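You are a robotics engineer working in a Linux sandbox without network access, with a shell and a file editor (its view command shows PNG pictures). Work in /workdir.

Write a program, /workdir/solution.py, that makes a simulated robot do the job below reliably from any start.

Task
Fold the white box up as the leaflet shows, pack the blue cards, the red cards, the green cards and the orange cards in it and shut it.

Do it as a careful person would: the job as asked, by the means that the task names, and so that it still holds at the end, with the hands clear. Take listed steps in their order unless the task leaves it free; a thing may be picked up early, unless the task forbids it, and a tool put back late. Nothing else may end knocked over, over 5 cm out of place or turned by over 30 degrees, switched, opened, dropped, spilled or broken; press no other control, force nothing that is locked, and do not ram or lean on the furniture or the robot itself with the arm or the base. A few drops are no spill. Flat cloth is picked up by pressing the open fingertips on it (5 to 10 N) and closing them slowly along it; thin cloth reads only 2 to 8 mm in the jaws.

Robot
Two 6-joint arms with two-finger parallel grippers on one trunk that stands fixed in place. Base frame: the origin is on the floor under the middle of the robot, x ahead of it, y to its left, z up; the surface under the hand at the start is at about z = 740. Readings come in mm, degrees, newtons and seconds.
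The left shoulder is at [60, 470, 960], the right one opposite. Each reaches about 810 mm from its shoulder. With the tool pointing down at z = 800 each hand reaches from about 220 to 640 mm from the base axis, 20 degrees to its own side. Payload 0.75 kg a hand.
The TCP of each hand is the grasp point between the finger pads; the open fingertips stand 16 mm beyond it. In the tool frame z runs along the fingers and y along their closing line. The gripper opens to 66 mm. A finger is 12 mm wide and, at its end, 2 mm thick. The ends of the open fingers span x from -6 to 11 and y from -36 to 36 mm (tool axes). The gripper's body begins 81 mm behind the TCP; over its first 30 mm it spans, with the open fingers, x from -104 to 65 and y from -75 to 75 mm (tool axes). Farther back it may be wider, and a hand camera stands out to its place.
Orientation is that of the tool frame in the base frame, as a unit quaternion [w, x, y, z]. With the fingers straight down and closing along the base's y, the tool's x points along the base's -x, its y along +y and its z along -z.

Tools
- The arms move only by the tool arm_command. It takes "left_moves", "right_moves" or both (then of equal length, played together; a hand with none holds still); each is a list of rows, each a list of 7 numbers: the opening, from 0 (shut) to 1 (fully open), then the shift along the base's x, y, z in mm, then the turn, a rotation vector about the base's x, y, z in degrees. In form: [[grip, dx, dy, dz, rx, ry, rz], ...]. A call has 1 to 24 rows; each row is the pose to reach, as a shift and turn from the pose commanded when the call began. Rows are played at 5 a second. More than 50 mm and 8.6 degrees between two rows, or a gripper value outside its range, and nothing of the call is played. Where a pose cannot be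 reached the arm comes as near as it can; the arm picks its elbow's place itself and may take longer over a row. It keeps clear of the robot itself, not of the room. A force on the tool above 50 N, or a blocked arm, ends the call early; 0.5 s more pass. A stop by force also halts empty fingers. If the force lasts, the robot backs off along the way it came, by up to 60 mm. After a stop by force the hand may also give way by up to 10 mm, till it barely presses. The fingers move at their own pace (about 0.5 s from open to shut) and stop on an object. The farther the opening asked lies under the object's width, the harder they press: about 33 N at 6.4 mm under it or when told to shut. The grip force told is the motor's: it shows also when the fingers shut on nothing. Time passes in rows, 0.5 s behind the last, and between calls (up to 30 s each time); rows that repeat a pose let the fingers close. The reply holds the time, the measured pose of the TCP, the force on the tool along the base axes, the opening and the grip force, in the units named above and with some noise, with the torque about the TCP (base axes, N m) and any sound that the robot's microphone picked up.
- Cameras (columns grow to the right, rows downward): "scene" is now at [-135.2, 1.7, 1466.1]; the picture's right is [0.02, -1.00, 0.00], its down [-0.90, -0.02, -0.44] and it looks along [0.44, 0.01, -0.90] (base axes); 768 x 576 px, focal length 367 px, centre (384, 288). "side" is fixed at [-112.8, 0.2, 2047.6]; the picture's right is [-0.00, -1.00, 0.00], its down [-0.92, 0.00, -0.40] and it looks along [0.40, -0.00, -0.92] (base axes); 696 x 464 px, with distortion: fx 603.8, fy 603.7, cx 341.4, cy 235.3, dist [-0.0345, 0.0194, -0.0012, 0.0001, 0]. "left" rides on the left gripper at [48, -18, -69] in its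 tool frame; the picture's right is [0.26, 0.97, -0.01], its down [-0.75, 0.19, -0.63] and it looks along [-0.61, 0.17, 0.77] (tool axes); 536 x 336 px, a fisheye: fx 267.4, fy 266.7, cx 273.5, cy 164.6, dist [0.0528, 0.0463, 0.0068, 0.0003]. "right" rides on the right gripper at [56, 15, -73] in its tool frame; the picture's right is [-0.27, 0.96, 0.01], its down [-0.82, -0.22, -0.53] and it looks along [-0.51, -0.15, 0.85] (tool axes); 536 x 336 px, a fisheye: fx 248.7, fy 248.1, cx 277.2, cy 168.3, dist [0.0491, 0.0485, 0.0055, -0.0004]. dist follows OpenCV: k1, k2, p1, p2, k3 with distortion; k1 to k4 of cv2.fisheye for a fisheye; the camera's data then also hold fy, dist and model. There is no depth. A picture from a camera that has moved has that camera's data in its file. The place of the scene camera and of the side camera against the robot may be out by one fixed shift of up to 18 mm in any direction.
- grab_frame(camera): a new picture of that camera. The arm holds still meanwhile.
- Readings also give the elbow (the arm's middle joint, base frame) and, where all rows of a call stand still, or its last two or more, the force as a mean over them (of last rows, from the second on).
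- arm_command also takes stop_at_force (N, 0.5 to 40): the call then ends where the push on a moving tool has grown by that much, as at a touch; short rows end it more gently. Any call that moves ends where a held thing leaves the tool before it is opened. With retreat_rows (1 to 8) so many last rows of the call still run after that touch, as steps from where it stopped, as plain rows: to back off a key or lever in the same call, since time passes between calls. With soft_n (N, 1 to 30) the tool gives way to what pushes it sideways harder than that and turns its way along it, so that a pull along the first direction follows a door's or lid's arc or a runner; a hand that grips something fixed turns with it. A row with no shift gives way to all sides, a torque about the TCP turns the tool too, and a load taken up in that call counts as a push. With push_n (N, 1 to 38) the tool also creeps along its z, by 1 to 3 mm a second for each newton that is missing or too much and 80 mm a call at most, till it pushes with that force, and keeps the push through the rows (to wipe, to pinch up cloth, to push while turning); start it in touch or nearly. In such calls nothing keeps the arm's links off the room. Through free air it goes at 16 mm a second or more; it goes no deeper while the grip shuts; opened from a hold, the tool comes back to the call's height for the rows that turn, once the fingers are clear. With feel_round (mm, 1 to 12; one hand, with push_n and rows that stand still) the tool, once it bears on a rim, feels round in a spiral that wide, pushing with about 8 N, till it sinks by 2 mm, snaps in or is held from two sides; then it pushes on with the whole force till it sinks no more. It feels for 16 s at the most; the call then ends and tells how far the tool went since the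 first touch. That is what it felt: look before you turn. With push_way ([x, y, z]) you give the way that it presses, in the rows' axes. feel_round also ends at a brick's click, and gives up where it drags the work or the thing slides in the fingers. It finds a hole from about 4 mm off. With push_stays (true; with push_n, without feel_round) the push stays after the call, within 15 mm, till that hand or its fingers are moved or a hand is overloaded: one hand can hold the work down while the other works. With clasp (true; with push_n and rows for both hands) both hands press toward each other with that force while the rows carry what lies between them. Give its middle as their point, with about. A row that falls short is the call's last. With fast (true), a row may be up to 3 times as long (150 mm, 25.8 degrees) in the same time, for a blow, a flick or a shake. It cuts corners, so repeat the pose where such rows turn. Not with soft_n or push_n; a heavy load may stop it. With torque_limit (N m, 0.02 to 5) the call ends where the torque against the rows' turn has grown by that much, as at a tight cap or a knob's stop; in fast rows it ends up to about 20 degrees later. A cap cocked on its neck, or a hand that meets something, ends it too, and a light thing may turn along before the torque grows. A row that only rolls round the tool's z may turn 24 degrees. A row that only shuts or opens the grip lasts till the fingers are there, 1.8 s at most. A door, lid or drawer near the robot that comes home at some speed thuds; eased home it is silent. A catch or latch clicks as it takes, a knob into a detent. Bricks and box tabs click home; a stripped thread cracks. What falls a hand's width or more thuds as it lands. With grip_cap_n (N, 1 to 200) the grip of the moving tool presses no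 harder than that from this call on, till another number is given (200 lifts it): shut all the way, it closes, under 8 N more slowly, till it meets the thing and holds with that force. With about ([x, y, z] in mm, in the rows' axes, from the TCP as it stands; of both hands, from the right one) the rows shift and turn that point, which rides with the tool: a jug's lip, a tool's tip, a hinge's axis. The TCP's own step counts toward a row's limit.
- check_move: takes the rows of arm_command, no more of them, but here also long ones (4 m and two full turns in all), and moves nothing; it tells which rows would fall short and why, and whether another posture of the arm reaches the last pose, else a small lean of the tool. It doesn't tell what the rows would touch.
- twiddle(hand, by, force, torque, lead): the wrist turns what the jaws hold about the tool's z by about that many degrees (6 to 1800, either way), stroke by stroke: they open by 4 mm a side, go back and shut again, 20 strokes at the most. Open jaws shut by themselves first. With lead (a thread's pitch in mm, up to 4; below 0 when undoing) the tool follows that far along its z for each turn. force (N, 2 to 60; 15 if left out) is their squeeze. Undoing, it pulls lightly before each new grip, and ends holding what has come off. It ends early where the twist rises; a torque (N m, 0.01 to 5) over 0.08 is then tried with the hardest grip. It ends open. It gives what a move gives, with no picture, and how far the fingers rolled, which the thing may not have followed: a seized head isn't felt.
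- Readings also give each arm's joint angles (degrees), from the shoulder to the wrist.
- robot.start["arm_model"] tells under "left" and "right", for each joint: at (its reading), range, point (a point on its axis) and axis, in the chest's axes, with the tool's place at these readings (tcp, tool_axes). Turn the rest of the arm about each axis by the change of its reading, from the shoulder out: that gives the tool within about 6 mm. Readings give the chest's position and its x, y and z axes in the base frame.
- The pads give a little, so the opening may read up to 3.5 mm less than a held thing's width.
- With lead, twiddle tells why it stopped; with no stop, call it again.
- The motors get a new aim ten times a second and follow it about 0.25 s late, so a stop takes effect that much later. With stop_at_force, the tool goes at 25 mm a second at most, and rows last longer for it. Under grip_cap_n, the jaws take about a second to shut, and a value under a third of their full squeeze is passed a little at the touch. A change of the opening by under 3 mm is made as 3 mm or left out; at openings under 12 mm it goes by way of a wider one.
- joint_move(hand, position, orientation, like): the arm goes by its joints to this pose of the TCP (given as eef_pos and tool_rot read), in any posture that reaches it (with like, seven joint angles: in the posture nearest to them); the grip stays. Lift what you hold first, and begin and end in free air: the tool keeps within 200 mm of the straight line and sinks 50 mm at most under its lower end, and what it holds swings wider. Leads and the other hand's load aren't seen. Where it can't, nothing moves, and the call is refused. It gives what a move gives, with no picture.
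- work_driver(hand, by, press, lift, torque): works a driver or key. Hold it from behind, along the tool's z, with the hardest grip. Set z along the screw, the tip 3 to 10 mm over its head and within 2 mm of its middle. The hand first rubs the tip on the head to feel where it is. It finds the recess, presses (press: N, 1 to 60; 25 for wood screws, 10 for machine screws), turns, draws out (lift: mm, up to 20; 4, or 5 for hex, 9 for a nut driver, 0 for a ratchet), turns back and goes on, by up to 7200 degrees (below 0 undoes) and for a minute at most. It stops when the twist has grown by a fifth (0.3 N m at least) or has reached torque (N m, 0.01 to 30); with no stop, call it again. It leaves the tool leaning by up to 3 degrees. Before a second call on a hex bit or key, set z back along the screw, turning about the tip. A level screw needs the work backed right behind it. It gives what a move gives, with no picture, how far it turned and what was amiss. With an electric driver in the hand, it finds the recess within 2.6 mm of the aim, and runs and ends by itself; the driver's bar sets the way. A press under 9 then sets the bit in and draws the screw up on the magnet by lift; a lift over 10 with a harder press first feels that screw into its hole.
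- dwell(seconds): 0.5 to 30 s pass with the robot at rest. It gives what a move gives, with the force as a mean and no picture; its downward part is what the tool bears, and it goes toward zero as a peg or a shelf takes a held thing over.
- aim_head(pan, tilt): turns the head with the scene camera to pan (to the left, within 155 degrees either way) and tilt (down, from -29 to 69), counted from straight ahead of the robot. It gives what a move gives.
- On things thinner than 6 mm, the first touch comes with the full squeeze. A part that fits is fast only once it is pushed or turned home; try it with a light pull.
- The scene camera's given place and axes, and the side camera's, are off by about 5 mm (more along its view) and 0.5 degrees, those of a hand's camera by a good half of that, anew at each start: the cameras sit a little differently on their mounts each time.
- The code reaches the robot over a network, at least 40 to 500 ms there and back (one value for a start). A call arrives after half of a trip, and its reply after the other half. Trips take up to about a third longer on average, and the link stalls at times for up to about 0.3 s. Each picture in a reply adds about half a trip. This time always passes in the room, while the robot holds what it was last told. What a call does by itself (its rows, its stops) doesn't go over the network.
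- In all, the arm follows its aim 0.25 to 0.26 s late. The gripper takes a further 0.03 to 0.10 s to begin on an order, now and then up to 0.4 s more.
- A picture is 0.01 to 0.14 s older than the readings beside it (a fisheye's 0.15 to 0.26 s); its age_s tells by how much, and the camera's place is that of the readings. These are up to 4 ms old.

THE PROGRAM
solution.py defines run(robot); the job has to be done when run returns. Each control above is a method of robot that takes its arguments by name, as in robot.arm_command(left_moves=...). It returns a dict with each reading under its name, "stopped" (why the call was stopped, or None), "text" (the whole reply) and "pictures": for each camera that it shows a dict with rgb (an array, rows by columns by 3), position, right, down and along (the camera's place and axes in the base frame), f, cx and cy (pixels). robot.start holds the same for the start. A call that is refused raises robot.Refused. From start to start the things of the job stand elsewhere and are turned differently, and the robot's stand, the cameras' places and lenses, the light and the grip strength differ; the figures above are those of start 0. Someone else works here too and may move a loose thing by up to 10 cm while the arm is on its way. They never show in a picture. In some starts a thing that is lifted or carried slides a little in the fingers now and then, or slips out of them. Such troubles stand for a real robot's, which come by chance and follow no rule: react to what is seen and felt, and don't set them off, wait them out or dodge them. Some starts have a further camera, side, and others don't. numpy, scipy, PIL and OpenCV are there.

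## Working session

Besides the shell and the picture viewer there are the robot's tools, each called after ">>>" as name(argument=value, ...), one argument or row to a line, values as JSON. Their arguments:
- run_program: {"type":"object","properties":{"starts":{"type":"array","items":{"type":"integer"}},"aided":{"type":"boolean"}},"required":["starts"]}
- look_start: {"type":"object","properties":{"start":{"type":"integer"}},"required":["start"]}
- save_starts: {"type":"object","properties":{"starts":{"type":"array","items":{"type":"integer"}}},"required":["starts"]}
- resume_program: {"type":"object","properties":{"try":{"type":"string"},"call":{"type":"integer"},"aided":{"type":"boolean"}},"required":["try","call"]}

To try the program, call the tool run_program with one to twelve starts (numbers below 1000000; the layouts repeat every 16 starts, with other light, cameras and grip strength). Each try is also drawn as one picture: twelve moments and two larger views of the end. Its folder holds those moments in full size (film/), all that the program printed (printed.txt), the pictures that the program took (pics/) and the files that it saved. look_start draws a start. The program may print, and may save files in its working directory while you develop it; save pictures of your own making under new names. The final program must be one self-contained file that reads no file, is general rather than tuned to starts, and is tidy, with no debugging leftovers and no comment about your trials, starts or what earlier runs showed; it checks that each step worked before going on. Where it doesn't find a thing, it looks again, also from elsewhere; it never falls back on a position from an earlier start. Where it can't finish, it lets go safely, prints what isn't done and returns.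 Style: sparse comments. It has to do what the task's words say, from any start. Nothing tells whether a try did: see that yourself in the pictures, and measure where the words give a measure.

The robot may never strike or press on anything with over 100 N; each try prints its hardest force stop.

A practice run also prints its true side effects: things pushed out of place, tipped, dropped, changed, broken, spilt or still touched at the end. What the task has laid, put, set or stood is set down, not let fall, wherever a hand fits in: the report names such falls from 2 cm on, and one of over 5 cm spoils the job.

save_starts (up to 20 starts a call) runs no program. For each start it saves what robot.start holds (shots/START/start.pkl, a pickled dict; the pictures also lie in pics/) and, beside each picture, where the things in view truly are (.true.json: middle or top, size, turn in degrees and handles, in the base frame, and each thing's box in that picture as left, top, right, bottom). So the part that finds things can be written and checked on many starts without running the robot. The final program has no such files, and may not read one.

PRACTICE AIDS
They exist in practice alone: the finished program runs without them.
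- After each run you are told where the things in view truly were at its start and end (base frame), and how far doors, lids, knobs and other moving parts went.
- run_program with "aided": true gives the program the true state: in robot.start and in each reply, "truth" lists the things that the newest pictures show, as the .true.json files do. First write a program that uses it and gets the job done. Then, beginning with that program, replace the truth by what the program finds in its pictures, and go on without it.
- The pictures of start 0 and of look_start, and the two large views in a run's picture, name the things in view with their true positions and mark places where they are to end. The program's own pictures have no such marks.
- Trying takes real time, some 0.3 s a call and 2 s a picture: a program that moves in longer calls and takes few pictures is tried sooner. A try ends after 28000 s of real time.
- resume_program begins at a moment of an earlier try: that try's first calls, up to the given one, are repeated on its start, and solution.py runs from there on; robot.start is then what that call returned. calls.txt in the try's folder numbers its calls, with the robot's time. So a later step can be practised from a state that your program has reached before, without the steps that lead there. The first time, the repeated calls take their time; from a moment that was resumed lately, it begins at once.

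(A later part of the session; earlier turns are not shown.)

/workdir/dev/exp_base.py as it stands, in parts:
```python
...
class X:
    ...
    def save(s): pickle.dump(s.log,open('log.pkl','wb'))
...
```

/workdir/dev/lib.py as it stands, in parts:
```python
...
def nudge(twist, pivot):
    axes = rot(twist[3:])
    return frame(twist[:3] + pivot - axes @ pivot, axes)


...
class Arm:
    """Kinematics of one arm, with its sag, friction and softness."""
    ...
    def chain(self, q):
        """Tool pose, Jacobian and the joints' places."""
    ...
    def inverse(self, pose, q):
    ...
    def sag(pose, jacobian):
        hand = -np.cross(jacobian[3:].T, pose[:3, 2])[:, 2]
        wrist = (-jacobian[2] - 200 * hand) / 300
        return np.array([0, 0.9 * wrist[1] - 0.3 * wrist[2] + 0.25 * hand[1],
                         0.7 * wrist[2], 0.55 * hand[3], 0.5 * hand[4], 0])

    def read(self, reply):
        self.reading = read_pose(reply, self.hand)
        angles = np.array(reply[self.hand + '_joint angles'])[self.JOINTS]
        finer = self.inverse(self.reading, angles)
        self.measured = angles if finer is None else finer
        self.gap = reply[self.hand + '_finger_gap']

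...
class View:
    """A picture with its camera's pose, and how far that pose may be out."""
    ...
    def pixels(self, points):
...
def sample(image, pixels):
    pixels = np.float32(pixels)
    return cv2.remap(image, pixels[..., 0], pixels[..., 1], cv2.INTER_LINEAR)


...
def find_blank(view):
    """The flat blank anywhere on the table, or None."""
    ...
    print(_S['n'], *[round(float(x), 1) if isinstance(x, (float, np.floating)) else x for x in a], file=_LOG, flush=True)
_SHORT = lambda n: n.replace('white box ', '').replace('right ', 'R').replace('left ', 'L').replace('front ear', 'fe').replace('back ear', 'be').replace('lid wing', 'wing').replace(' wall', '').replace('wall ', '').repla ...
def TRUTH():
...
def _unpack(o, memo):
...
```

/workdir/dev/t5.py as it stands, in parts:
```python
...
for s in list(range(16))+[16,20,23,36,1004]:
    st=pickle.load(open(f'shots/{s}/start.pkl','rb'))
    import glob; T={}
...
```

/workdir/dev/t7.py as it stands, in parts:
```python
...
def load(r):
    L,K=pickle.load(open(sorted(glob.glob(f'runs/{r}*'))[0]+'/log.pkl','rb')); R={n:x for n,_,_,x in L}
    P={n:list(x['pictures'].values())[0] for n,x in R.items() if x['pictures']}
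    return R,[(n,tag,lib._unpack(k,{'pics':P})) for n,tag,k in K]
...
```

```bash
cd /workdir && for r in 026 027 028 037; do echo "## $r"; cut -c1-170 runs/${r}_*/log.txt | head -40; done; cat runs/006_start0/log.txt | head -24 | cut -c1-200
```

```text
## 026
180 near in l aim [-106.5   25.     4.9] got [-110.    23.4    5.1] F [ 2. -5. 22.] g 2.4 | T [414, -85, 742] y-4 t0 front=47 inner=4 Lbe=84 Lfe=92 Lside=89 Rfe=92 Rside=
181 == CKPT ready t=295 | T [414, -85, 742] y-4 t0 front=47 inner=4 Lbe=84 Lfe=92 Lside=89 Rfe=92 Rside=65 top=32
183 r0 r aim [  80.2 -115.    64.8] got [  82.  -116.3   66.1] F [-9. -4.  1.] g 63.6 | T [414, -85, 742] y-4 t0 front=54 top=34
185 r0 r aim [ 80.2 -88.   75.8] got [ 82.7 -90.9  78.3] F [-10.  -5.   2.] g 63.6 | T [414, -85, 742] y-4 t0 front=69 top=41
187 r50 r aim [ 80.2 -56.3  73. ] got [ 82.5 -59.5  73.6] F [-10.  -8.   1.] g 63.6 | T [414, -85, 742] y-4 t0 front=90 Rbe=92 Rfe=105 top=44
189 r68 r aim [ 80.  -52.5  66.6] got [ 82.4 -54.   68.6] F [-10.  -7.   5.] g 63.9 | T [414, -85, 742] y-4 t0 inner=7 Rfe=113 top=52
191 in r aim [ 48.2 -50.5  66.6] got [ 52.3 -53.3  68.4] F [11.  3.  0.] g 63.6 | T [414, -85, 742] y-4 t0 front=88 Rfe=92 Rside=86 top=56
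193 r88 r aim [ 48.2 -47.6  55.5] got [ 51.7 -47.9  57.8] F [-3. -5.  7.] g 63.6 | T [414, -85, 742] y-4 t0 front=90 inner=11 Rfe=95 top=73
195 sw1 r aim [ 69.9 -47.6  55.6] got [ 62.2 -43.2  55.9] F [-12.  -6.   4.] g 64.2 | T [414, -85, 742] y-4 t0 Rfe=97 top=76
197 sw2 r aim [ 75.9 -47.5  54.5] got [ 71.1 -44.4  55.4] F [5. 4. 1.] g 64.2 | T [414, -85, 742] y-4 t0 top=75
199 sw3 r aim [ 65.  -49.6  53.6] got [ 71.1 -52.7  57.3] F [ 7.  2. -0.] g 63.9 | T [414, -85, 742] y-4 t0 front=87 Rfe=94 top=73
201 sw4 r aim [ 50.  -49.3  53.8] got [ 57.8 -54.1  57.4] F [8. 2. 1.] g 40.5 | T [414, -85, 742] y-4 t0 front=85 top=75
201 == CKPT level t=315 | T [414, -85, 742] y-4 t0 front=85 inner=11 Lbe=84 Lfe=92 Lside=89 Rbe=92 Rfe=93 Rside=86 top=75
203 roll105 r aim [ 50.  -50.2  44. ] got [ 57.6 -53.4  45.6] F [ 1. -1.  8.] g 38.4 | T [414, -85, 742] y-4 t0 inner=16 Rside=90 top=92
205 roll120 r aim [ 50.  -52.3  36.7] got [ 57.5 -54.8  40.4] F [-0.  2.  9.] g 36.3 | T [414, -85, 742] y-4 t0 inner=31 Lfe=89 Rfe=90 top=89
207 roll135 r aim [ 50.  -56.4  30.5] got [ 56.8 -58.2  34.6] F [-0.  1.  7.] g 31.5 | T [414, -86, 742] y-4 t0 front=87 inner=48
209 roll150 r aim [ 50.  -61.5  26.1] got [ 56.1 -62.1  30.3] F [-2.  0.  5.] g 26.1 | T [413, -87, 742] y-5 t0 top=96
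211 roll165 r aim [ 50.  -67.7  23.6] got [ 55.6 -67.1  28.3] F [-3. -1.  4.] g 18.9 | T [413, -87, 742] y-5 t0 front=89 inner=59
213 roll180 r aim [ 50.  -70.4  23. ] got [ 55.6 -69.2  28. ] F [-4. -6.  3.] g 16.2 | T [413, -87, 742] y-5 t0 inner=65
215 open r aim [ 50.  -63.2  23. ] got [ 54.3 -59.6  28.6] F [-5. -3.  4.] g 30.6 | T [413, -87, 742] y-5 t0 inner=51 top=92
218 == CKPT front t=331 | T [409, -98, 780] y-5 t10 back=3 front=86 inner=48 Lbe=84 Lfe=89 Lside=88 Rbe=92 Rfe=89 Rside=88 top=80
## 027
203 roll r aim [ 40.  -54.8  28.7] got [ 55.4 -59.4  35.8] F [3. 3. 7.] g 34.2 | T [413, -87, 742] y-5 t0 front=87 inner=46 Lbe=84 Lfe=89 Lside=90 Rbe=92 Rfe=89 Rside=90 
205 low r aim [ 20.  -84.1   6. ] got [ 24.7 -84.3   7.5] F [ 1. -1.  4.] g 36.3 | T [413, -86, 742] y-4 t0 front=88 inner=50 top=95
206   !! stopped in row 4 (right hand): the held thing left the tool; the commanded pose is now the measured one ['stopped in row 4 (right hand): the held thing left the 
207 28 r aim [ 20.  -83.8   6. ] got [ 24.3 -84.1   6.1] F [ 0.  0. -2.] g 27.6 | T [413, -86, 743] y-4 t0 inner=62
207 3.6
209 22 r aim [ 20.  -85.3   6. ] got [ 24.5 -83.4   5.3] F [ 4.  4. -0.] g 24.6 | T [413, -86, 742] y-4 t0 inner=67
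209 13.2
211 16 r aim [ 20.  -85.4   6. ] got [ 25.3 -82.9   5.2] F [4. 4. 0.] g 18.9 | T [413, -86, 742] y-4 t0 inner=89 Rside=88 top=79
211 15.4
213 10 r aim [ 20.  -84.2   6. ] got [ 25.9 -82.6   5.2] F [ 3.  3. -1.] g 10.5 | T [413, -85, 742] y-4 t0 front=90 inner=108 top=70
213 3.5
215 0 r aim [ 20.  -83.2   6. ] got [ 26.1 -82.3   5.1] F [3. 2. 0.] g 8.4 | T [414, -85, 742] y-4 t0 
215 23.5
215 == CKPT pinched t=329 | T [414, -85, 742] y-4 t0 front=90 inner=110 Lbe=84 Lfe=90 Lside=90 Rbe=92 Rfe=90 Rside=88 top=71
217 open r aim [ 20.  -28.2   8. ] got [ 23.1 -28.7   2.2] F [-6. -7.  3.] g 59.7 | T [414, -85, 742] y-4 t0 
221 == CKPT front t=336 | T [423, -100, 742] y-3 t0 front=48 inner=58 Lbe=84 Lfe=87 Lside=73 Rbe=92 Rfe=86 Rside=74 top=49
## 028
217 up r aim [ 24. -78.  30.] got [ 26.3 -77.8  22.7] F [ 0.  0. -4.] g 14.4 0N | T [414, -85, 742] y-4 t0 front=90 inner=109 Lbe=84 Lfe=90 Lside=90 Rbe=92 Rside=88 top=7
218 shut r aim [ 24. -78.  30.] got [ 26.4 -78.1  23.5] F [-1.  0.  1.] g 8.4 23N | T [414, -86, 742] y-4 t0 
219 8 r aim [ 24. -78.  28.] got [ 26.3 -78.2  23.1] F [-4. -3.  6.] g 8.4 23N | T [414, -86, 742] y-4 t0 
220 16 r aim [ 24. -78.  26.] got [ 26.5 -78.2  22.9] F [-8. -5. 23.] g 8.4 23N | T [414, -86, 742] y-4 t0 top=71
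221 22 r aim [ 24. -78.  23.] got [ 26.9 -78.2  21.7] F [-4. -3. 30.] g 8.4 23N | T [414, -86, 742] y-4 t0 inner=101 top=79
222   !! None ['heard: click, click']
222 28 r aim [ 24. -78.  20.] got [ 27.1 -77.8  21. ] F [-6. -5. 36.] g 8.4 23N | T [414, -86, 742] y-4 t0 
224 open r aim [ 24. -78.  22.] got [ 28.2 -76.9  19.9] F [1. 1. 0.] g 40.5 0N | T [415, -86, 742] y-4 t0 
228 == CKPT front t=346 | T [423, -101, 742] y-3 t0 front=90 inner=100 Lbe=84 Lfe=90 Lside=90 Rbe=92 Rside=89 top=79
## 037
403 == CKPT ajar t=663 | T [401, -27, 742] y-1 t0 back=90 front=90 inner=100 Lwing=89 lid=64 flap=63 Rbe=92 Rwing=89 Rside=89 top=79
405 tuck r aim [ -0.  -66.9  86. ] got [  3.5 -68.9  88.2] F [-3. -4.  2.] g 0.0 25N | T [401, -27, 742] y-1 t0 flap=96
407 in l aim [ -0.  -21.4  71.8] got [  1.7 -20.   72.6] F [-6.  8.  4.] g 0.0 26N | T [401, -27, 742] y-1 t0 back=88 Lfe=90 lid=81 flap=103
410 shut l aim [ -0.  -23.5  53.6] got [  0.7 -20.6  50.1] F [-5.  5.  3.] g 0.0 26N | T [400, -27, 742] y-1 t0 Lside=89 lid=94 flap=86
412 off l aim [ -0.1 -23.9 132.1] got [  1.8 -22.4 130.3] F [-1.  1. -4.] g 0.0 25N | T [400, -27, 742] y-1 t0 
416 == CKPT shut t=685 | T [400, -27, 742] y-1 t0 back=88 front=90 inner=100 Lwing=89 Lside=90 lid=94 flap=86 Rwing=89 Rside=90 top=79
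3 [ 404.1 -114.7  752.7] -13.4 | T [396, -119, 742] y-13 t0 
7 cal right [167] [0.3 0.2 0.2 0.  0.1 0.1] [ 6.   9.3 13.2  1.3 -0.1 -2.4]
9 cal right [107] [0.5 0.2 0.3 0.1 0.2 0.1] [ 1.2 -1.3 -0.8  1.   0.6 -2. ]
11 cal right [127] [0.3 0.2 0.2 0.1 0.1 0.1] [ 0.4 -0.3 -0.4  0.7  1.4 -2.1]
13 cal right [127] [0.4 0.2 0.4 0.1 0.1 0.1] [-3.1  3.4  1.7  1.6  0.3 -2.2]
15 cal right [103] [0.2 0.3 0.3 0.2 0.1 0.1] [ 0.9 -0.  -1.7  0.3 -0.5 -2.4]
17 cal right [154] [0.4 0.3 0.2 0.  0.1 0.1] [ 0.1 -0.1  0.7  2.   0.3 -1.8]
19 cal right [191] [0.3 0.2 0.1 0.  0.1 0. ] [ 0.4  0.8  1.1  0.9  0.1 -2.4]
22 cal left [123] [0.7 0.5 0.4 0.1 0.1 0.1] [ 7.8  2.3 10.1  3.4  0.2 -1.6]
24 cal left [69] [0.7 1.4 0.5 0.5 0.3 0.4] [-4.4 -3.8 -3.5  3.6  0.  -2. ]
26 cal left [89] [0.3 0.3 0.2 0.1 0.1 0.1] [-4.9  0.1 -1.   2.   0.2 -3. ]
28 cal left [108] [0.3 0.2 0.4 0.1 0.1 0. ] [ 3.3  0.7  0.7  2.6  0.3 -2.8]
30 cal left [80] [0.4 0.8 0.9 0.1 0.3 0.2] [ 2.5  6.4  0.2  2.7 -0.  -2.4]
32 cal left [115] [0.7 0.4 0.3 0.1 0.1 0.1] [-3.6 -3.8 -3.3  3.  -0.5 -1.9]
34 cal left [140] [0.4 0.3 0.2 0.  0.1 0. ] [ 1.9  2.5  2.7  3.2 -0.  -1.8]
35 adjust [ -8.   -0.9 -12.8  -0.2   0.1   0.4   0.4   0.7  -0.9  -2.1   2.1  -0.2  -0.1   0.1   0.    0.8   0.6  -0.9  -0.3  -0.2   3.1   0.   -0.    0.1] [0.6 0.7 0.6 0.6 0.7 0.5]
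35 [ 396.1 -115.6  739.8] -13.0 | T [396, -119, 742] y-13 t0 
35 == CKPT cal t=56 | T [396, -119, 742] y-13 t0 
36 above l aim [-20.   45.   13.8] got [-20.5  45.4  15. ] F [-1.  2.  3.] g 0.0 | T [396, -119, 742] y-13 t0 
36 above r aim [162.5 -30.   12.3] got [164.4 -29.9  14.2] F [-1. -1.  3.] g 51.0 | T [396, -119, 742] y-13 t0 
41 above l aim [-20.   45.   13.8] got [-19.3  44.4  13.9] F [-2.  2.  2.] g 0.0 | T [396, -119, 742] y-13 t0 
41 above r aim [162.5 -30.   12.3] got [162.6 -29.7  12.3] F [-6. -5.  2.] g 51.0 | T [396, -119, 742] y-13 t0 
42 hold l aim [-20.   45.    4.8] got [-19.6  44.9   4.8] F [-2.  1. 27.] g 0.0 | T [396, -120, 742] y-13 t0 
42 down r aim [162.5 -30.    2.3] got [163.3 -29.9   3.1] F [-5. -5.  5.] g 51.0 | T [396, -120, 742] y-13 t0 
```

View /workdir/start0/pics/000_side.png

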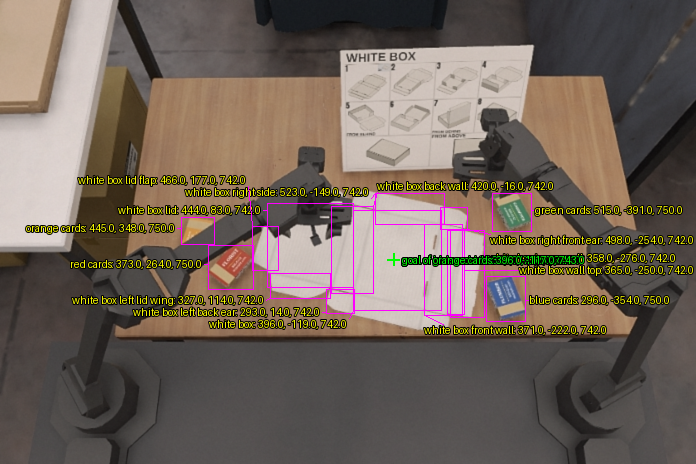

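```bash
cd /workdir && cat dev/t7.py && cat > dev/t8.py <<'EOF'
import sys; sys.path.insert(0,'dev')
from lib import *
import lib
def seq(run, ck):
    log = pickle.load(open(f'runs/{run}_start0/log.pkl','rb'))[0]
    r,c = ck.split(':'); job = lib._unpack(pickle.load(open(f'runs/{r}_start0/ck_{c}.pkl','rb'))[1], {'spy':None})
    out=[]
    for n,name,kw,r in log:
        if name!='arm_command': continue
        stop = r['stopped']
        for h,a in job.rig.arms.items():
            if h+'_moves' in kw:
                a.command = nudge(np.array(kw[h+'_moves'][-1][1:]), a.command[:3,3]) @ a.command
            a.read(r); qc = a.inverse(a.command, a.measured)
            pose,J,_ = a.chain(a.measured)
            w = np.r_[r[h+'_ft_force'], np.array(r[h+'_wrist_torque'])*1000]
            if not stop and h+'_moves' in kw: out.append((qc-a.measured, a.sag(pose,J), w@J, J))
        if stop: break
    return out
D=sum((seq(*x) for x in (('016','014:placed'),('018','016:sides'),('021','020:broke'),('026','021:behind'),('032','031:flap'),('031','030:nearwing'))[:1]+(('021','020:broke'),('026','021:behind'),('032','031:flap'),('031','030:nearwing'))),[])
E,S,T,J=[np.array(x) for x in zip(*D)]
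print(len(E)); R=[]
np.set_printoptions(precision=3)
for j in range(6):
    A=np.c_[-T[:,j]*np.degrees(1e-3), -S[:,j], np.ones(len(E))]; x=np.linalg.lstsq(A,E[:,j],rcond=None)[0]; R.append(E[:,j]-A@x)
    print(j, 1/x[0], x[1:], R[-1].std(), E[:,j].std())
R=np.array(R).T; X=np.einsum('nij,nj->ni',J,np.radians(R)); print(X[:,:3].std(0), abs(X[:,:3]).max(0))
R=E+S+T*Arm.SOFTNESS; X=np.einsum('nij,nj->ni',J,np.radians(R)); print(R.std(0), X[:,:3].mean(0), X[:,:3].std(0), abs(X[:,:3]).max(0))
EOF
./build >/dev/null; python3 dev/t8.py
```

```text
import sys,glob; sys.path.insert(0,'dev')
import lib
from lib import *
from PIL import Image
def load(r):
    L,K=pickle.load(open(sorted(glob.glob(f'runs/{r}*'))[0]+'/log.pkl','rb')); R={n:x for n,_,_,x in L}
    P={n:list(x['pictures'].values())[0] for n,x in R.items() if x['pictures']}
    return R,[(n,tag,lib._unpack(k,{'pics':P})) for n,tag,k in K]
def draw(v,box,z,crop=None):
    panel,_,px,nr=outline_in(v,box); o=np.zeros(2,int); im=np.uint8(v.rgb)
    if crop: o=np.int32(v.pixels(apply(box.pose,[0,90,20])))-np.array(crop)//2; im=im[o[1]:o[1]+crop[1],o[0]:o[0]+crop[0]]
    im=cv2.resize(im,None,fx=z,fy=z,interpolation=cv2.INTER_CUBIC); f,sh=find_edges(v,px,nr,3)
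    for p,ok,q in zip(px,f,px+nr*sh[:,None]):
        cv2.circle(im,tuple(np.int32((p-o+.5)*z).tolist()),1,(0,0,255),-1)
        if ok: cv2.circle(im,tuple(np.int32((q-o+.5)*z).tolist()),1,(255,0,0),-1)
    return im
if __name__=='__main__':
    R,K=load('032'); K={n:k for n,_,k in K}
    Image.fromarray(draw(K[303]['view'],K[305]['box'],7,(200,130))).save('pics/a.png')
219
0 38.74965742003132 [0.    0.639] 2.8930320308203235 4.056619198754098
1 136.21013352223218 [ 0.479 -0.431] 2.8224916391146055 3.4262217058551636
2 -182.8697224392633 [-4.781 -3.287] 5.998965156477146 6.099657879354007
3 24.861111700253197 [-1.454  0.385] 1.8061208082788147 2.402455775231382
4 46.310348098313575 [ 2.564 -0.18 ] 5.831314434586693 6.128848239981808
5 -1.4342344032626386 [ 0.    -4.617] 19.405103970370234 19.730621813115487
[23.261 20.371  4.86 ] [112.791  81.889  22.102]
[ 3.347  2.988  6.31   2.041  5.877 19.779] [-5.044 -3.121 -4.037] [25.807 23.399  6.536] [104.729  94.92   24.606]
```

```bash
cd /workdir && python3 - <<'EOF'
import re
s=open('dev/t8.py').read()
s=s[:s.index('D=sum')]+'''
D=[]
for x in (('016','014:placed'),('021','020:broke'),('026','021:behind'),('032','031:flap'),('031','030:nearwing'),('036','032:packed'),('037','036:ajar'),('030','029:farwing')):
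    d=seq(*x); E,S,T,J=[np.array(x) for x in zip(*d)]; R=E+S+T*Arm.SOFTNESS; print(x,len(d),R.std(0))
    if R.std(0).max()<1: D+=d
'''+s[s.index('E,S,T,J=[np.array(x) for x in zip(*D)]'):]
open('dev/t8.py','w').write(s)
EOF
python3 dev/t8.py
```

```text
('016', '014:placed') 74 [0.5 0.7 0.4 0.4 1.  0.4]
('021', '020:broke') 24 [0.3 0.7 0.3 0.4 1.  0.3]
('026', '021:behind') 25 [0.4 0.5 0.3 0.4 1.  0.4]
('032', '031:flap') 78 [0.3 0.6 0.3 0.2 0.8 0.3]
('031', '030:nearwing') 18 [ 8.2 10.2 22.   6.6 18.7 44.7]
('036', '032:packed') 26 [0.4 0.5 0.3 0.5 0.7 0.5]
('037', '036:ajar') 9 [0.5 0.6 0.2 0.3 0.6 0.3]
('030', '029:farwing') 33 [0.5 0.6 0.4 0.4 0.8 0.5]
269
0 84.4817545159124 [0.    0.064] 0.4272839460192473 1.182785712820543
1 225.5147773317589 [ 0.194 -0.641] 0.5586120703706093 1.3097737293840896
2 242.77254561100654 [ 0.616 -0.181] 0.33229399909111323 0.823291178370841
3 73.06776347856311 [0.158 0.044] 0.34144291461767157 0.5476524905646324
4 227.5238953683856 [0.547 0.136] 0.48399125258665754 0.6077510465781908
5 22.213614948045258 [ 0.   -0.05] 0.38098872148511115 0.44031301762809166
[4.079 2.793 5.268] [15.915 13.494 16.186]
[0.444 0.628 0.343 0.364 0.885 0.382] [-2.142 -0.136 -3.922] [5.652 3.311 6.272] [21.724 11.638 24.606]
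```

```bash
cd /workdir && cat dev/t5.py && cat > dev/t9.py <<'EOF'
import sys,json,glob; sys.path.insert(0,'dev')
from lib import *
from PIL import Image
ims=[]
for s in range(16):
    st=pickle.load(open(f'shots/{s}/start.pkl','rb'))
    v=View(st['pictures']['side' if 'side' in st['pictures'] else 'scene'])
    T=[t for t in (lambda j: j if isinstance(j,list) else j['things'])(json.load(open(glob.glob(f'shots/{s}/pics/*scene.true.json')[0]))) if t['name']=='white box'][0]
    b=find_blank(v); 
    if b is None: print(s,'none'); z=742; d=np.zeros(3)
    else: d=b.pose[:3,3]-T['centre']; z=T['centre'][2]
    x,y=np.mgrid[760:160:-3,620:-620:-3]; g=np.dstack([x,y,np.full(x.shape,z)])+d
    im=np.uint8(sample(v.rgb,v.pixels(g))).copy()
    for xx in (250,300,350): cv2.line(im,(0,(760-xx)//3),(413,(760-xx)//3),(255,0,0) if xx==300 else (0,255,255),1)
    cv2.putText(im,str(s),(3,18),0,.6,(255,255,0),2); ims.append(im)
Image.fromarray(np.vstack([np.hstack(ims[k:k+4]) for k in range(0,16,4)])).save('pics/a.png')
EOF
python3 dev/t9.py
```

```text
import sys,json,time; sys.path.insert(0,'dev')
import lib
from lib import *
out=[]; lib.DBG=lambda *a: out.append(a)
for s in list(range(16))+[16,20,23,36,1004]:
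    st=pickle.load(open(f'shots/{s}/start.pkl','rb'))
    import glob; T={}
    for f in glob.glob(f'shots/{s}/pics/*.true.json'):
        j=json.load(open(f)); T.update({t['name']:t for t in (j if isinstance(j,list) else j['things'])})
    v=View(st['pictures']['scene']); box=find_blank(v)
    if box is None: print(s,'nobox'); continue
    d=box.pose[:2,3]-T['white box']['centre'][:2]; out.clear(); t0=time.time()
    sp=spot_packs(v,box); line='%d '%s
    for (c,(p,sc)),o in zip(sp.items(),out):
        t=T.get(c+' cards')
        if not t: line+='| %s ?? %d'%(c[0],o[3]); continue
        k=fit_pack(v,p,range(0,180,5),24,2,[.93,1,1.07])
        line+='| %s %2d/%2d e%3d fit%3d y%3d s%.1f '%(c[0],o[3],o[4],norm(p[:2]-d-t['centre'][:2]),norm(k.place[:2]-d-t['centre'][:2]),wrap(heading(k.pose[:,0])-t['yaw'],180),k.score)
    print(line,'%.1fs'%(time.time()-t0))
8 none
```

View /workdir/pics/a.png

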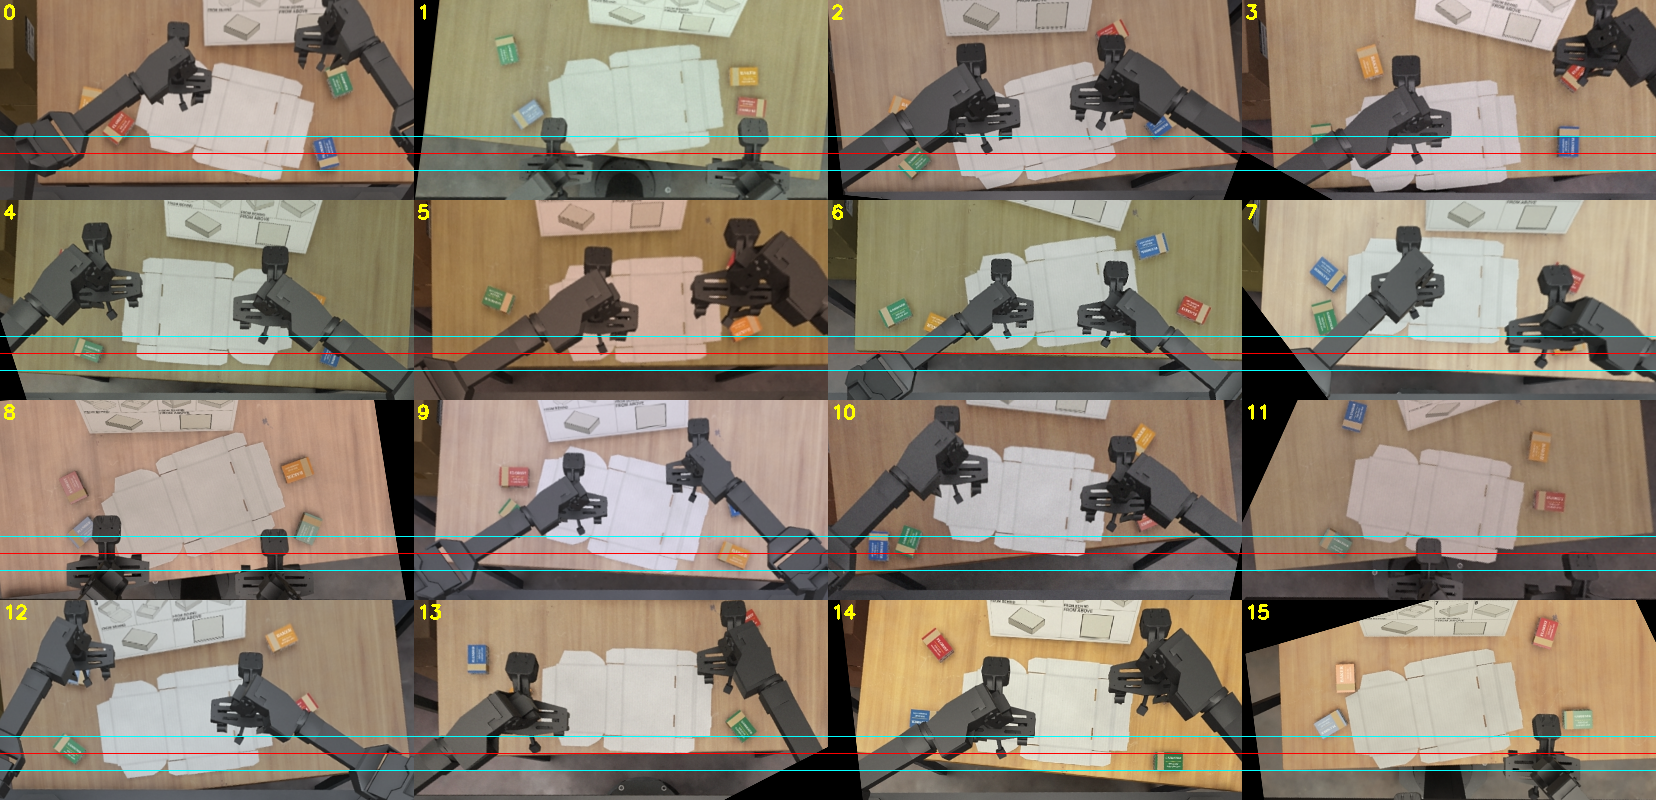

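```bash
cd /workdir && for r in 029 031 ; do echo "## $r"; cut -c1-200 runs/${r}_*/log.txt | grep -v pics | head -24; done; grep -n "top=" runs/030*/log.txt runs/032*/log.txt | cut -c1-220 | head; grep -v pics runs/032*/log.txt | cut -c1-150 | head -14;  grep -v pics runs/036*/log.txt | cut -c1-170 | head -10
```

```text
## 029
228 before l aim [-114.2   43.4   87.5] got [-100.    18.6  129.2] F [-1.  0. -4.] g 40.2 0N | T [423, -101, 742] y-3 t0 front=90 inner=100 Lbe=84 Lfe=90 Lside=90 Rbe=92 Rside=89 top=79
229 after l aim [-114.2   43.4   87.5] got [-110.2   35.4  106.2] F [ 1. -4.  1.] g 40.2 0N | T [423, -101, 742] y-3 t0 
229 347.3
230 moved l aim [-114.2   43.2  107.5] got [-114.6   42.3  107.9] F [ 0. -1. -4.] g 40.2 0N | T [423, -101, 742] y-3 t0 
230 before r aim [ 12.8 -63.8  84.7] got [ 15.3 -64.4  78.6] F [-0. -0. -4.] g 40.5 0N | T [423, -101, 742] y-3 t0 
231 after r aim [ 12.8 -63.8  84.7] got [ 14.5 -63.3  86.1] F [ 2.  2. -3.] g 40.5 0N | T [423, -101, 742] y-3 t0 
231 349.0
232 moved r aim [ 12.8 -63.9 104.7] got [ 13.9 -63.7 105.2] F [-0.  0. -3.] g 40.5 0N | T [423, -101, 742] y-3 t0 
238 in l aim [144.9 225.    2.2] got [141.9 224.5   4.4] F [32. -5. -1.] g 66.0 7N | T [424, -100, 742] y-3 t0 
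239 lifted l aim [138.2 225.   26.5] got [135.  226.4  26.2] F [26. -5.  4.] g 66.0 7N | T [424, -100, 742] y-3 t0 Rwing=33
240 off l aim [149.7 225.    2.3] got [150.7 225.6   4.2] F [-7.  3.  9.] g 63.6 0N | T [424, -100, 742] y-3 t0 Rwing=12
241 folded l aim [ 74.2 225.    9.3] got [ 73.9 224.4  10.3] F [0. 1. 9.] g 25.2 0N | T [424, -100, 742] y-3 t0 Rwing=172
242 back l aim [114.7 225.   33.7] got [112.9 224.1  33.9] F [-11.   4.   2.] g 52.2 0N | T [424, -100, 742] y-3 t0 Rwing=89
246 == CKPT farwing t=380 | T [424, -100, 742] y-3 t0 Lbe=84 Lside=89 Rbe=92 Rwing=89 Rside=89 top=79
251   !! stopped in row 8 (right hand): the arm was blocked (hand on something outside); the commanded pose is now the measured one ['stops so far: 1', 'stopped in row 8 (right hand): the arm was bloc
251 in r aim [-143.9  210.     2.5] got [-143.2  208.3    1.6] F [-2. -7.  5.] g 63.9 0N | T [425, -101, 742] y-3 t0 Lfe=90
251 ine 814, in fold at, f = lift(job, name, W, H, ws, along, reach, **kw)  line 810, in lift rig.move({W: path}, step=4); SHOW(job, 'lifted', W, f)  line 568, in move if self.take(self.robot.arm_comm
## 031
282 in l aim [ -0.  325.5  -0.2] got [  1.3 322.1   2.4] F [-7. 25.  9.] g 66.0 7N | T [401, -174, 742] y-1 t0 inner=100 Lbe=84 Lwing=89 Lside=89 flap=4 Rbe=92 Rwing=89 Rside=89
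283 lifted l aim [ -0.  325.3   5.5] got [  1.1 321.9   4.1] F [ 1. 22. -4.] g 66.0 7N | T [401, -174, 742] y-1 t0 flap=6
284 lifted l aim [  0.  325.1   7.2] got [  1.2 321.6   6.2] F [-2. 23. -4.] g 66.0 7N | T [401, -174, 742] y-1 t0 flap=9
285 lifted l aim [  0.  324.7   9.3] got [  1.3 321.    8.8] F [-2. 23. -3.] g 66.0 8N | T [401, -174, 742] y-1 t0 flap=13
286 lifted l aim [ -0.  324.1  11.9] got [  1.2 319.9  12.6] F [-2. 24. -1.] g 66.0 8N | T [401, -174, 742] y-1 t0 flap=19
287 lifted l aim [ -0.  323.   15.5] got [  1.2 319.1  15.7] F [-3. 24. -0.] g 66.0 7N | T [401, -174, 742] y-1 t0 flap=23
288 lifted l aim [  0.  321.7  18.5] got [  1.4 316.2  21.5] F [-5. 24.  3.] g 66.0 7N | T [401, -174, 742] y-1 t0 flap=32
289 off l aim [  0.  330.6  -0. ] got [ -0.2 333.    2.2] F [-9.  9. 13.] g 64.2 1N | T [401, -174, 742] y-1 t0 flap=44
290 folded l aim [ -0.  256.6   6.8] got [ -0.3 252.6   8.7] F [-4.  5.  9.] g 25.2 0N | T [401, -174, 742] y-1 t0 flap=172
291 back l aim [  0.  296.4  30.5] got [  0.6 295.6  31.8] F [ 5. -6. -3.] g 53.1 0N | T [401, -174, 742] y-1 t0 flap=90
295 == CKPT flap t=468 | T [401, -173, 742] y-1 t0 Lbe=84 Lwing=89 Lside=89 flap=89 Rbe=92 Rwing=89 Rside=89 top=79
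297   !! stopped in row 6 (right hand): the force on the tool passed its limit at 54 N (the readings are from after the stop); the commanded pose is now the measured one ['stops so far: 1, the hardest
298   !! None ['stops so far: 1, the hardest at 54 N']
299   !! None ['stops so far: 1, the hardest at 54 N']
300   !! None ['stops so far: 1, the hardest at 54 N']
301 10 l aim [ -0.  279.4  56.5] got [ -5.6 281.7  47.2] F [ 0.  2. -4.] g 1.8 32N | T [399, -172, 749] y-1 t5 front=89 inner=84 flap=87 Rfe=90 top=95
302   !! None ['stops so far: 1, the hardest at 54 N']
303 20 l aim [  0.  269.2  90.5] got [ -5.3 270.2  83.3] F [-4.  7. -1.] g 1.8 33N | T [399, -179, 757] y-1 t11 flap=84
304   !! None ['stops so far: 1, the hardest at 54 N']
305 30 l aim [  0.  253.3 122.3] got [ -6.1 255.3 113. ] F [-7.  9. -1.] g 1.8 33N | T [399, -187, 764] y-1 t16 flap=82
306   !! None ['stops so far: 1, the hardest at 54 N']
307 40 l aim [  0.  232.1 150.9] got [ -6.  235.3 140.8] F [-8. 11. -1.] g 1.8 32N | T [400, -198, 768] y-1 t19 back=2 lid=2 flap=80
307 Traceback (most recent call last):  line 750, in run main(job, RESUME and RESUME[0])  line 874, in main rig.move({L: [g(a, -a * .3, 1)]}, step=10); PIC(job, L); SHOW(job, a, L)  line 563, in move 
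runs/030_start0/log.txt:1:248 tray r aim [-30.  -78.2  23.3] got [-29.  -78.3  21.6] F [0. 0. 4.] g 8.4 32N | T [425, -100, 742] y-3 t0 front=90 inner=101 Lbe=84 Lfe=90 Lside=89 Rwing=89 Rside=89 top=79
runs/030_start0/log.txt:7:265 == CKPT nearwing t=416 | T [401, -174, 742] y0 t0 Lbe=84 Lwing=89 Lside=89 Rbe=92 Rwing=89 Rside=89 top=79
runs/030_start0/log.txt:13:278 == CKPT flap t=443 | T [401, -174, 742] y-1 t0 Lbe=84 Lwing=89 Lside=89 flap=4 Rbe=92 Rwing=89 Rside=89 top=79
runs/032_start0/log.txt:1:298 tray r aim [-30.  -78.2  23.3] got [-30.7 -79.1  22. ] F [2. 0. 4.] g 8.4 33N | T [401, -174, 742] y-1 t0 front=90 inner=101 Lbe=84 Lside=89 Rbe=92 Rfe=90 Rside=89 top=80
runs/032_start0/log.txt:23:381 == CKPT packed t=605 | T [401, -26, 742] y-1 t0 front=90 inner=100 Lbe=84 Lwing=89 Lside=89 flap=89 Rwing=89 top=79
runs/032_start0/log.txt:28:395 == CKPT lidfree t=630 | T [401, -26, 742] y-1 t0 back=17 front=90 inner=100 Lbe=87 Lfe=90 Lside=89 flap=80 Rbe=92 Rside=89 top=79
298 tray r aim [-30.  -78.2  23.3] got [-30.7 -79.1  22. ] F [2. 0. 4.] g 8.4 33N | T [401, -174, 742] y-1 t0 front=90 inner=101 Lbe=84 Lside=89 Rbe=9
303 blue 5.0 5 15.0 -89.9
306 down r aim [-102.3 -275.2    2.7] got [-104.6 -275.8    1.9] F [1. 0. 3.] g 66.0 0N | T [397, -79, 742] y0 t0 Lwing=89 flap=89
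307 shut r aim [-102.3 -275.2    2.7] got [-104.5 -275.5    0.8] F [-1.  0.  9.] g 55.8 32N | T [397, -79, 742] y0 t0 
312 above r aim [39.9  0.3 65.4] got [40.3  1.9 65. ] F [ 2.  2. -2.] g 55.8 32N | T [397, -79, 742] y0 t0 Rwing=89
313 set r aim [40.   0.6  7.4] got [38.5  0.8  4.2] F [0. 0. 2.] g 55.8 33N | T [397, -79, 742] y0 t0 
318 red 38.5 25 -19.0 90.1
324 down l aim [-25.7 365.8   8.1] got [-27.6 367.3   8.6] F [-3.  1.  3.] g 65.1 0N | T [397, -79, 742] y0 t0 
325 shut l aim [-25.7 365.8   8.1] got [-27.3 367.2   7.7] F [ 1. -0.  3.] g 55.8 32N | T [397, -79, 742] y0 t0 
331 above l aim [-40.1  -3.3  67.1] got [-38.9  -3.6  67.2] F [ 3. -6. -2.] g 55.8 33N | T [397, -79, 742] y0 t0 
332 set l aim [-40.   -3.    9.1] got [-38.9  -1.6   9.6] F [ 0. -1.  5.] g 55.8 33N | T [397, -79, 742] y0 t0 
337 green 1.9 0 20.0 -89.9
343 down r aim [ 117.2 -312.4    2.4] got [ 118.7 -311.2    2.8] F [0. 0. 3.] g 63.9 0N | T [397, -79, 742] y0 t0 
344 shut r aim [ 117.2 -312.4    2.4] got [ 118.2 -311.4    1.3] F [3. 0. 6.] g 55.8 32N | T [397, -79, 742] y0 t0 
385 unbend l aim [ -0.  312.1  17.4] got [  0.2 308.   18.4] F [ 1. -4.  2.] g 0.0 24N | T [401, -26, 742] y-1 t0 front=90 inner=100 Lbe=84 Lwing=89 Lside=89 flap=24 Rwin
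387 == CKPT soft t=620 | T [401, -26, 742] y-1 t0 front=90 inner=100 Lbe=84 Lside=89 flap=56 Rwing=89 Rside=89 top=79
390 raised l aim [  0. 175. 195.] got [ -2.3 174.3 192.6] F [-8.  8. -5.] g 1.8 33N | T [401, -26, 742] y-1 t0 back=51 Lbe=87 Lwing=89 lid=11 flap=50
393 free l aim [ -0.1 270.2 131.6] got [ -0.1 272.1 132.7] F [ 0.  1. -3.] g 59.7 0N | T [401, -26, 742] y-1 t0 back=16 lid=-0 flap=63
395 a57 l aim [  0.  188.8 148.1] got [  2.  192.7 149.1] F [-0.  2. -4.] g 0.0 25N | T [401, -26, 742] y-1 t0 back=48 lid=9
400 broke l aim [  0.   41.5 147.7] got [  0.9  40.9 149.4] F [ 7. -6. -0.] g 0.0 25N | T [401, -27, 742] y-1 t0 back=90 lid=22
401 == CKPT upright t=656 | T [401, -27, 742] y-1 t0 back=90 front=90 inner=100 Lwing=89 Lside=89 lid=22 flap=63 Rwing=89 Rside=89 top=79
402 == CKPT ajar t=660 | T [401, -27, 742] y-1 t0 back=90 front=90 inner=100 Lwing=89 lid=64 flap=63 Rbe=92 Rwing=89 Rside=89 top=79
403 tuck r aim [ -0.  -66.9  86. ] got [  9.3 -85.   78.4] F [ -5. -12.  -0.] g 0.0 25N | T [405, -26, 742] y0 t0 back=88 lid=66 flap=52
405 in l aim [ -0.  -21.4  71.8] got [ 10.6 -16.7  86.6] F [-9. 15. 16.] g 0.0 25N | T [407, -28, 742] y-1 t0 back=91 lid=70 flap=70
```

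```bash
cd /workdir && python3 - <<'EOF'
import pickle,glob,re
seen=set()
for f in sorted(glob.glob('runs/0[0-3]*/log.pkl')):
    try: L=pickle.load(open(f,'rb'))[0]
    except Exception as e: continue
    try:
        for n,name,kw,r in L:
            for l in r['text'].split('\n'):
                if l.startswith(('left_','right_','chest','head pan','time:')): continue
                k=re.sub(r'[-\d.]+','#',l)
                if k not in seen: seen.add(k); print(f[5:8],name,l[:330])
    except Exception as e: pass
EOF
```

```text
006 arm_command left joints allow a turn about the tool's z of: [190.0, -150.0]
006 arm_command right joints allow a turn about the tool's z of: [150.0, -190.0]
006 grab_frame taken
011 arm_command right hand out of reach, approached as far as the arm can: row 12 (row 12: joint 6 at its end (1 is at the shoulder); short by 24.0 mm and 2.0 degrees)
012 arm_command right hand out of reach, approached as far as the arm can: row 18 (row 18: the arm would meet the robot's body; short by 19.0 mm and 0.0 degrees)
017 arm_command left hand out of reach, approached as far as the arm can: row 11 (row 11: joint 6 at its end (1 is at the shoulder); short by 5.0 mm and 6.0 degrees)
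027 arm_command stopped in row 4 (right hand): the held thing left the tool; the commanded pose is now the measured one
028 arm_command heard: click, click
029 arm_command stops so far: 1
029 arm_command stopped in row 8 (right hand): the arm was blocked (hand on something outside); the commanded pose is now the measured one
031 arm_command stops so far: 1, the hardest at 54 N
031 arm_command stopped in row 6 (right hand): the force on the tool passed its limit at 54 N (the readings are from after the stop); the commanded pose is now the measured one
038 arm_command stopped in row 5 (left hand): the force on the tool passed its limit at 50 N (the readings are from after the stop); the commanded pose is now the measured one
039 arm_command stopped in row 5 (right hand): the force on the tool changed by as much as was asked; the commanded pose now lies on the row's line, as far along as the tool got
```

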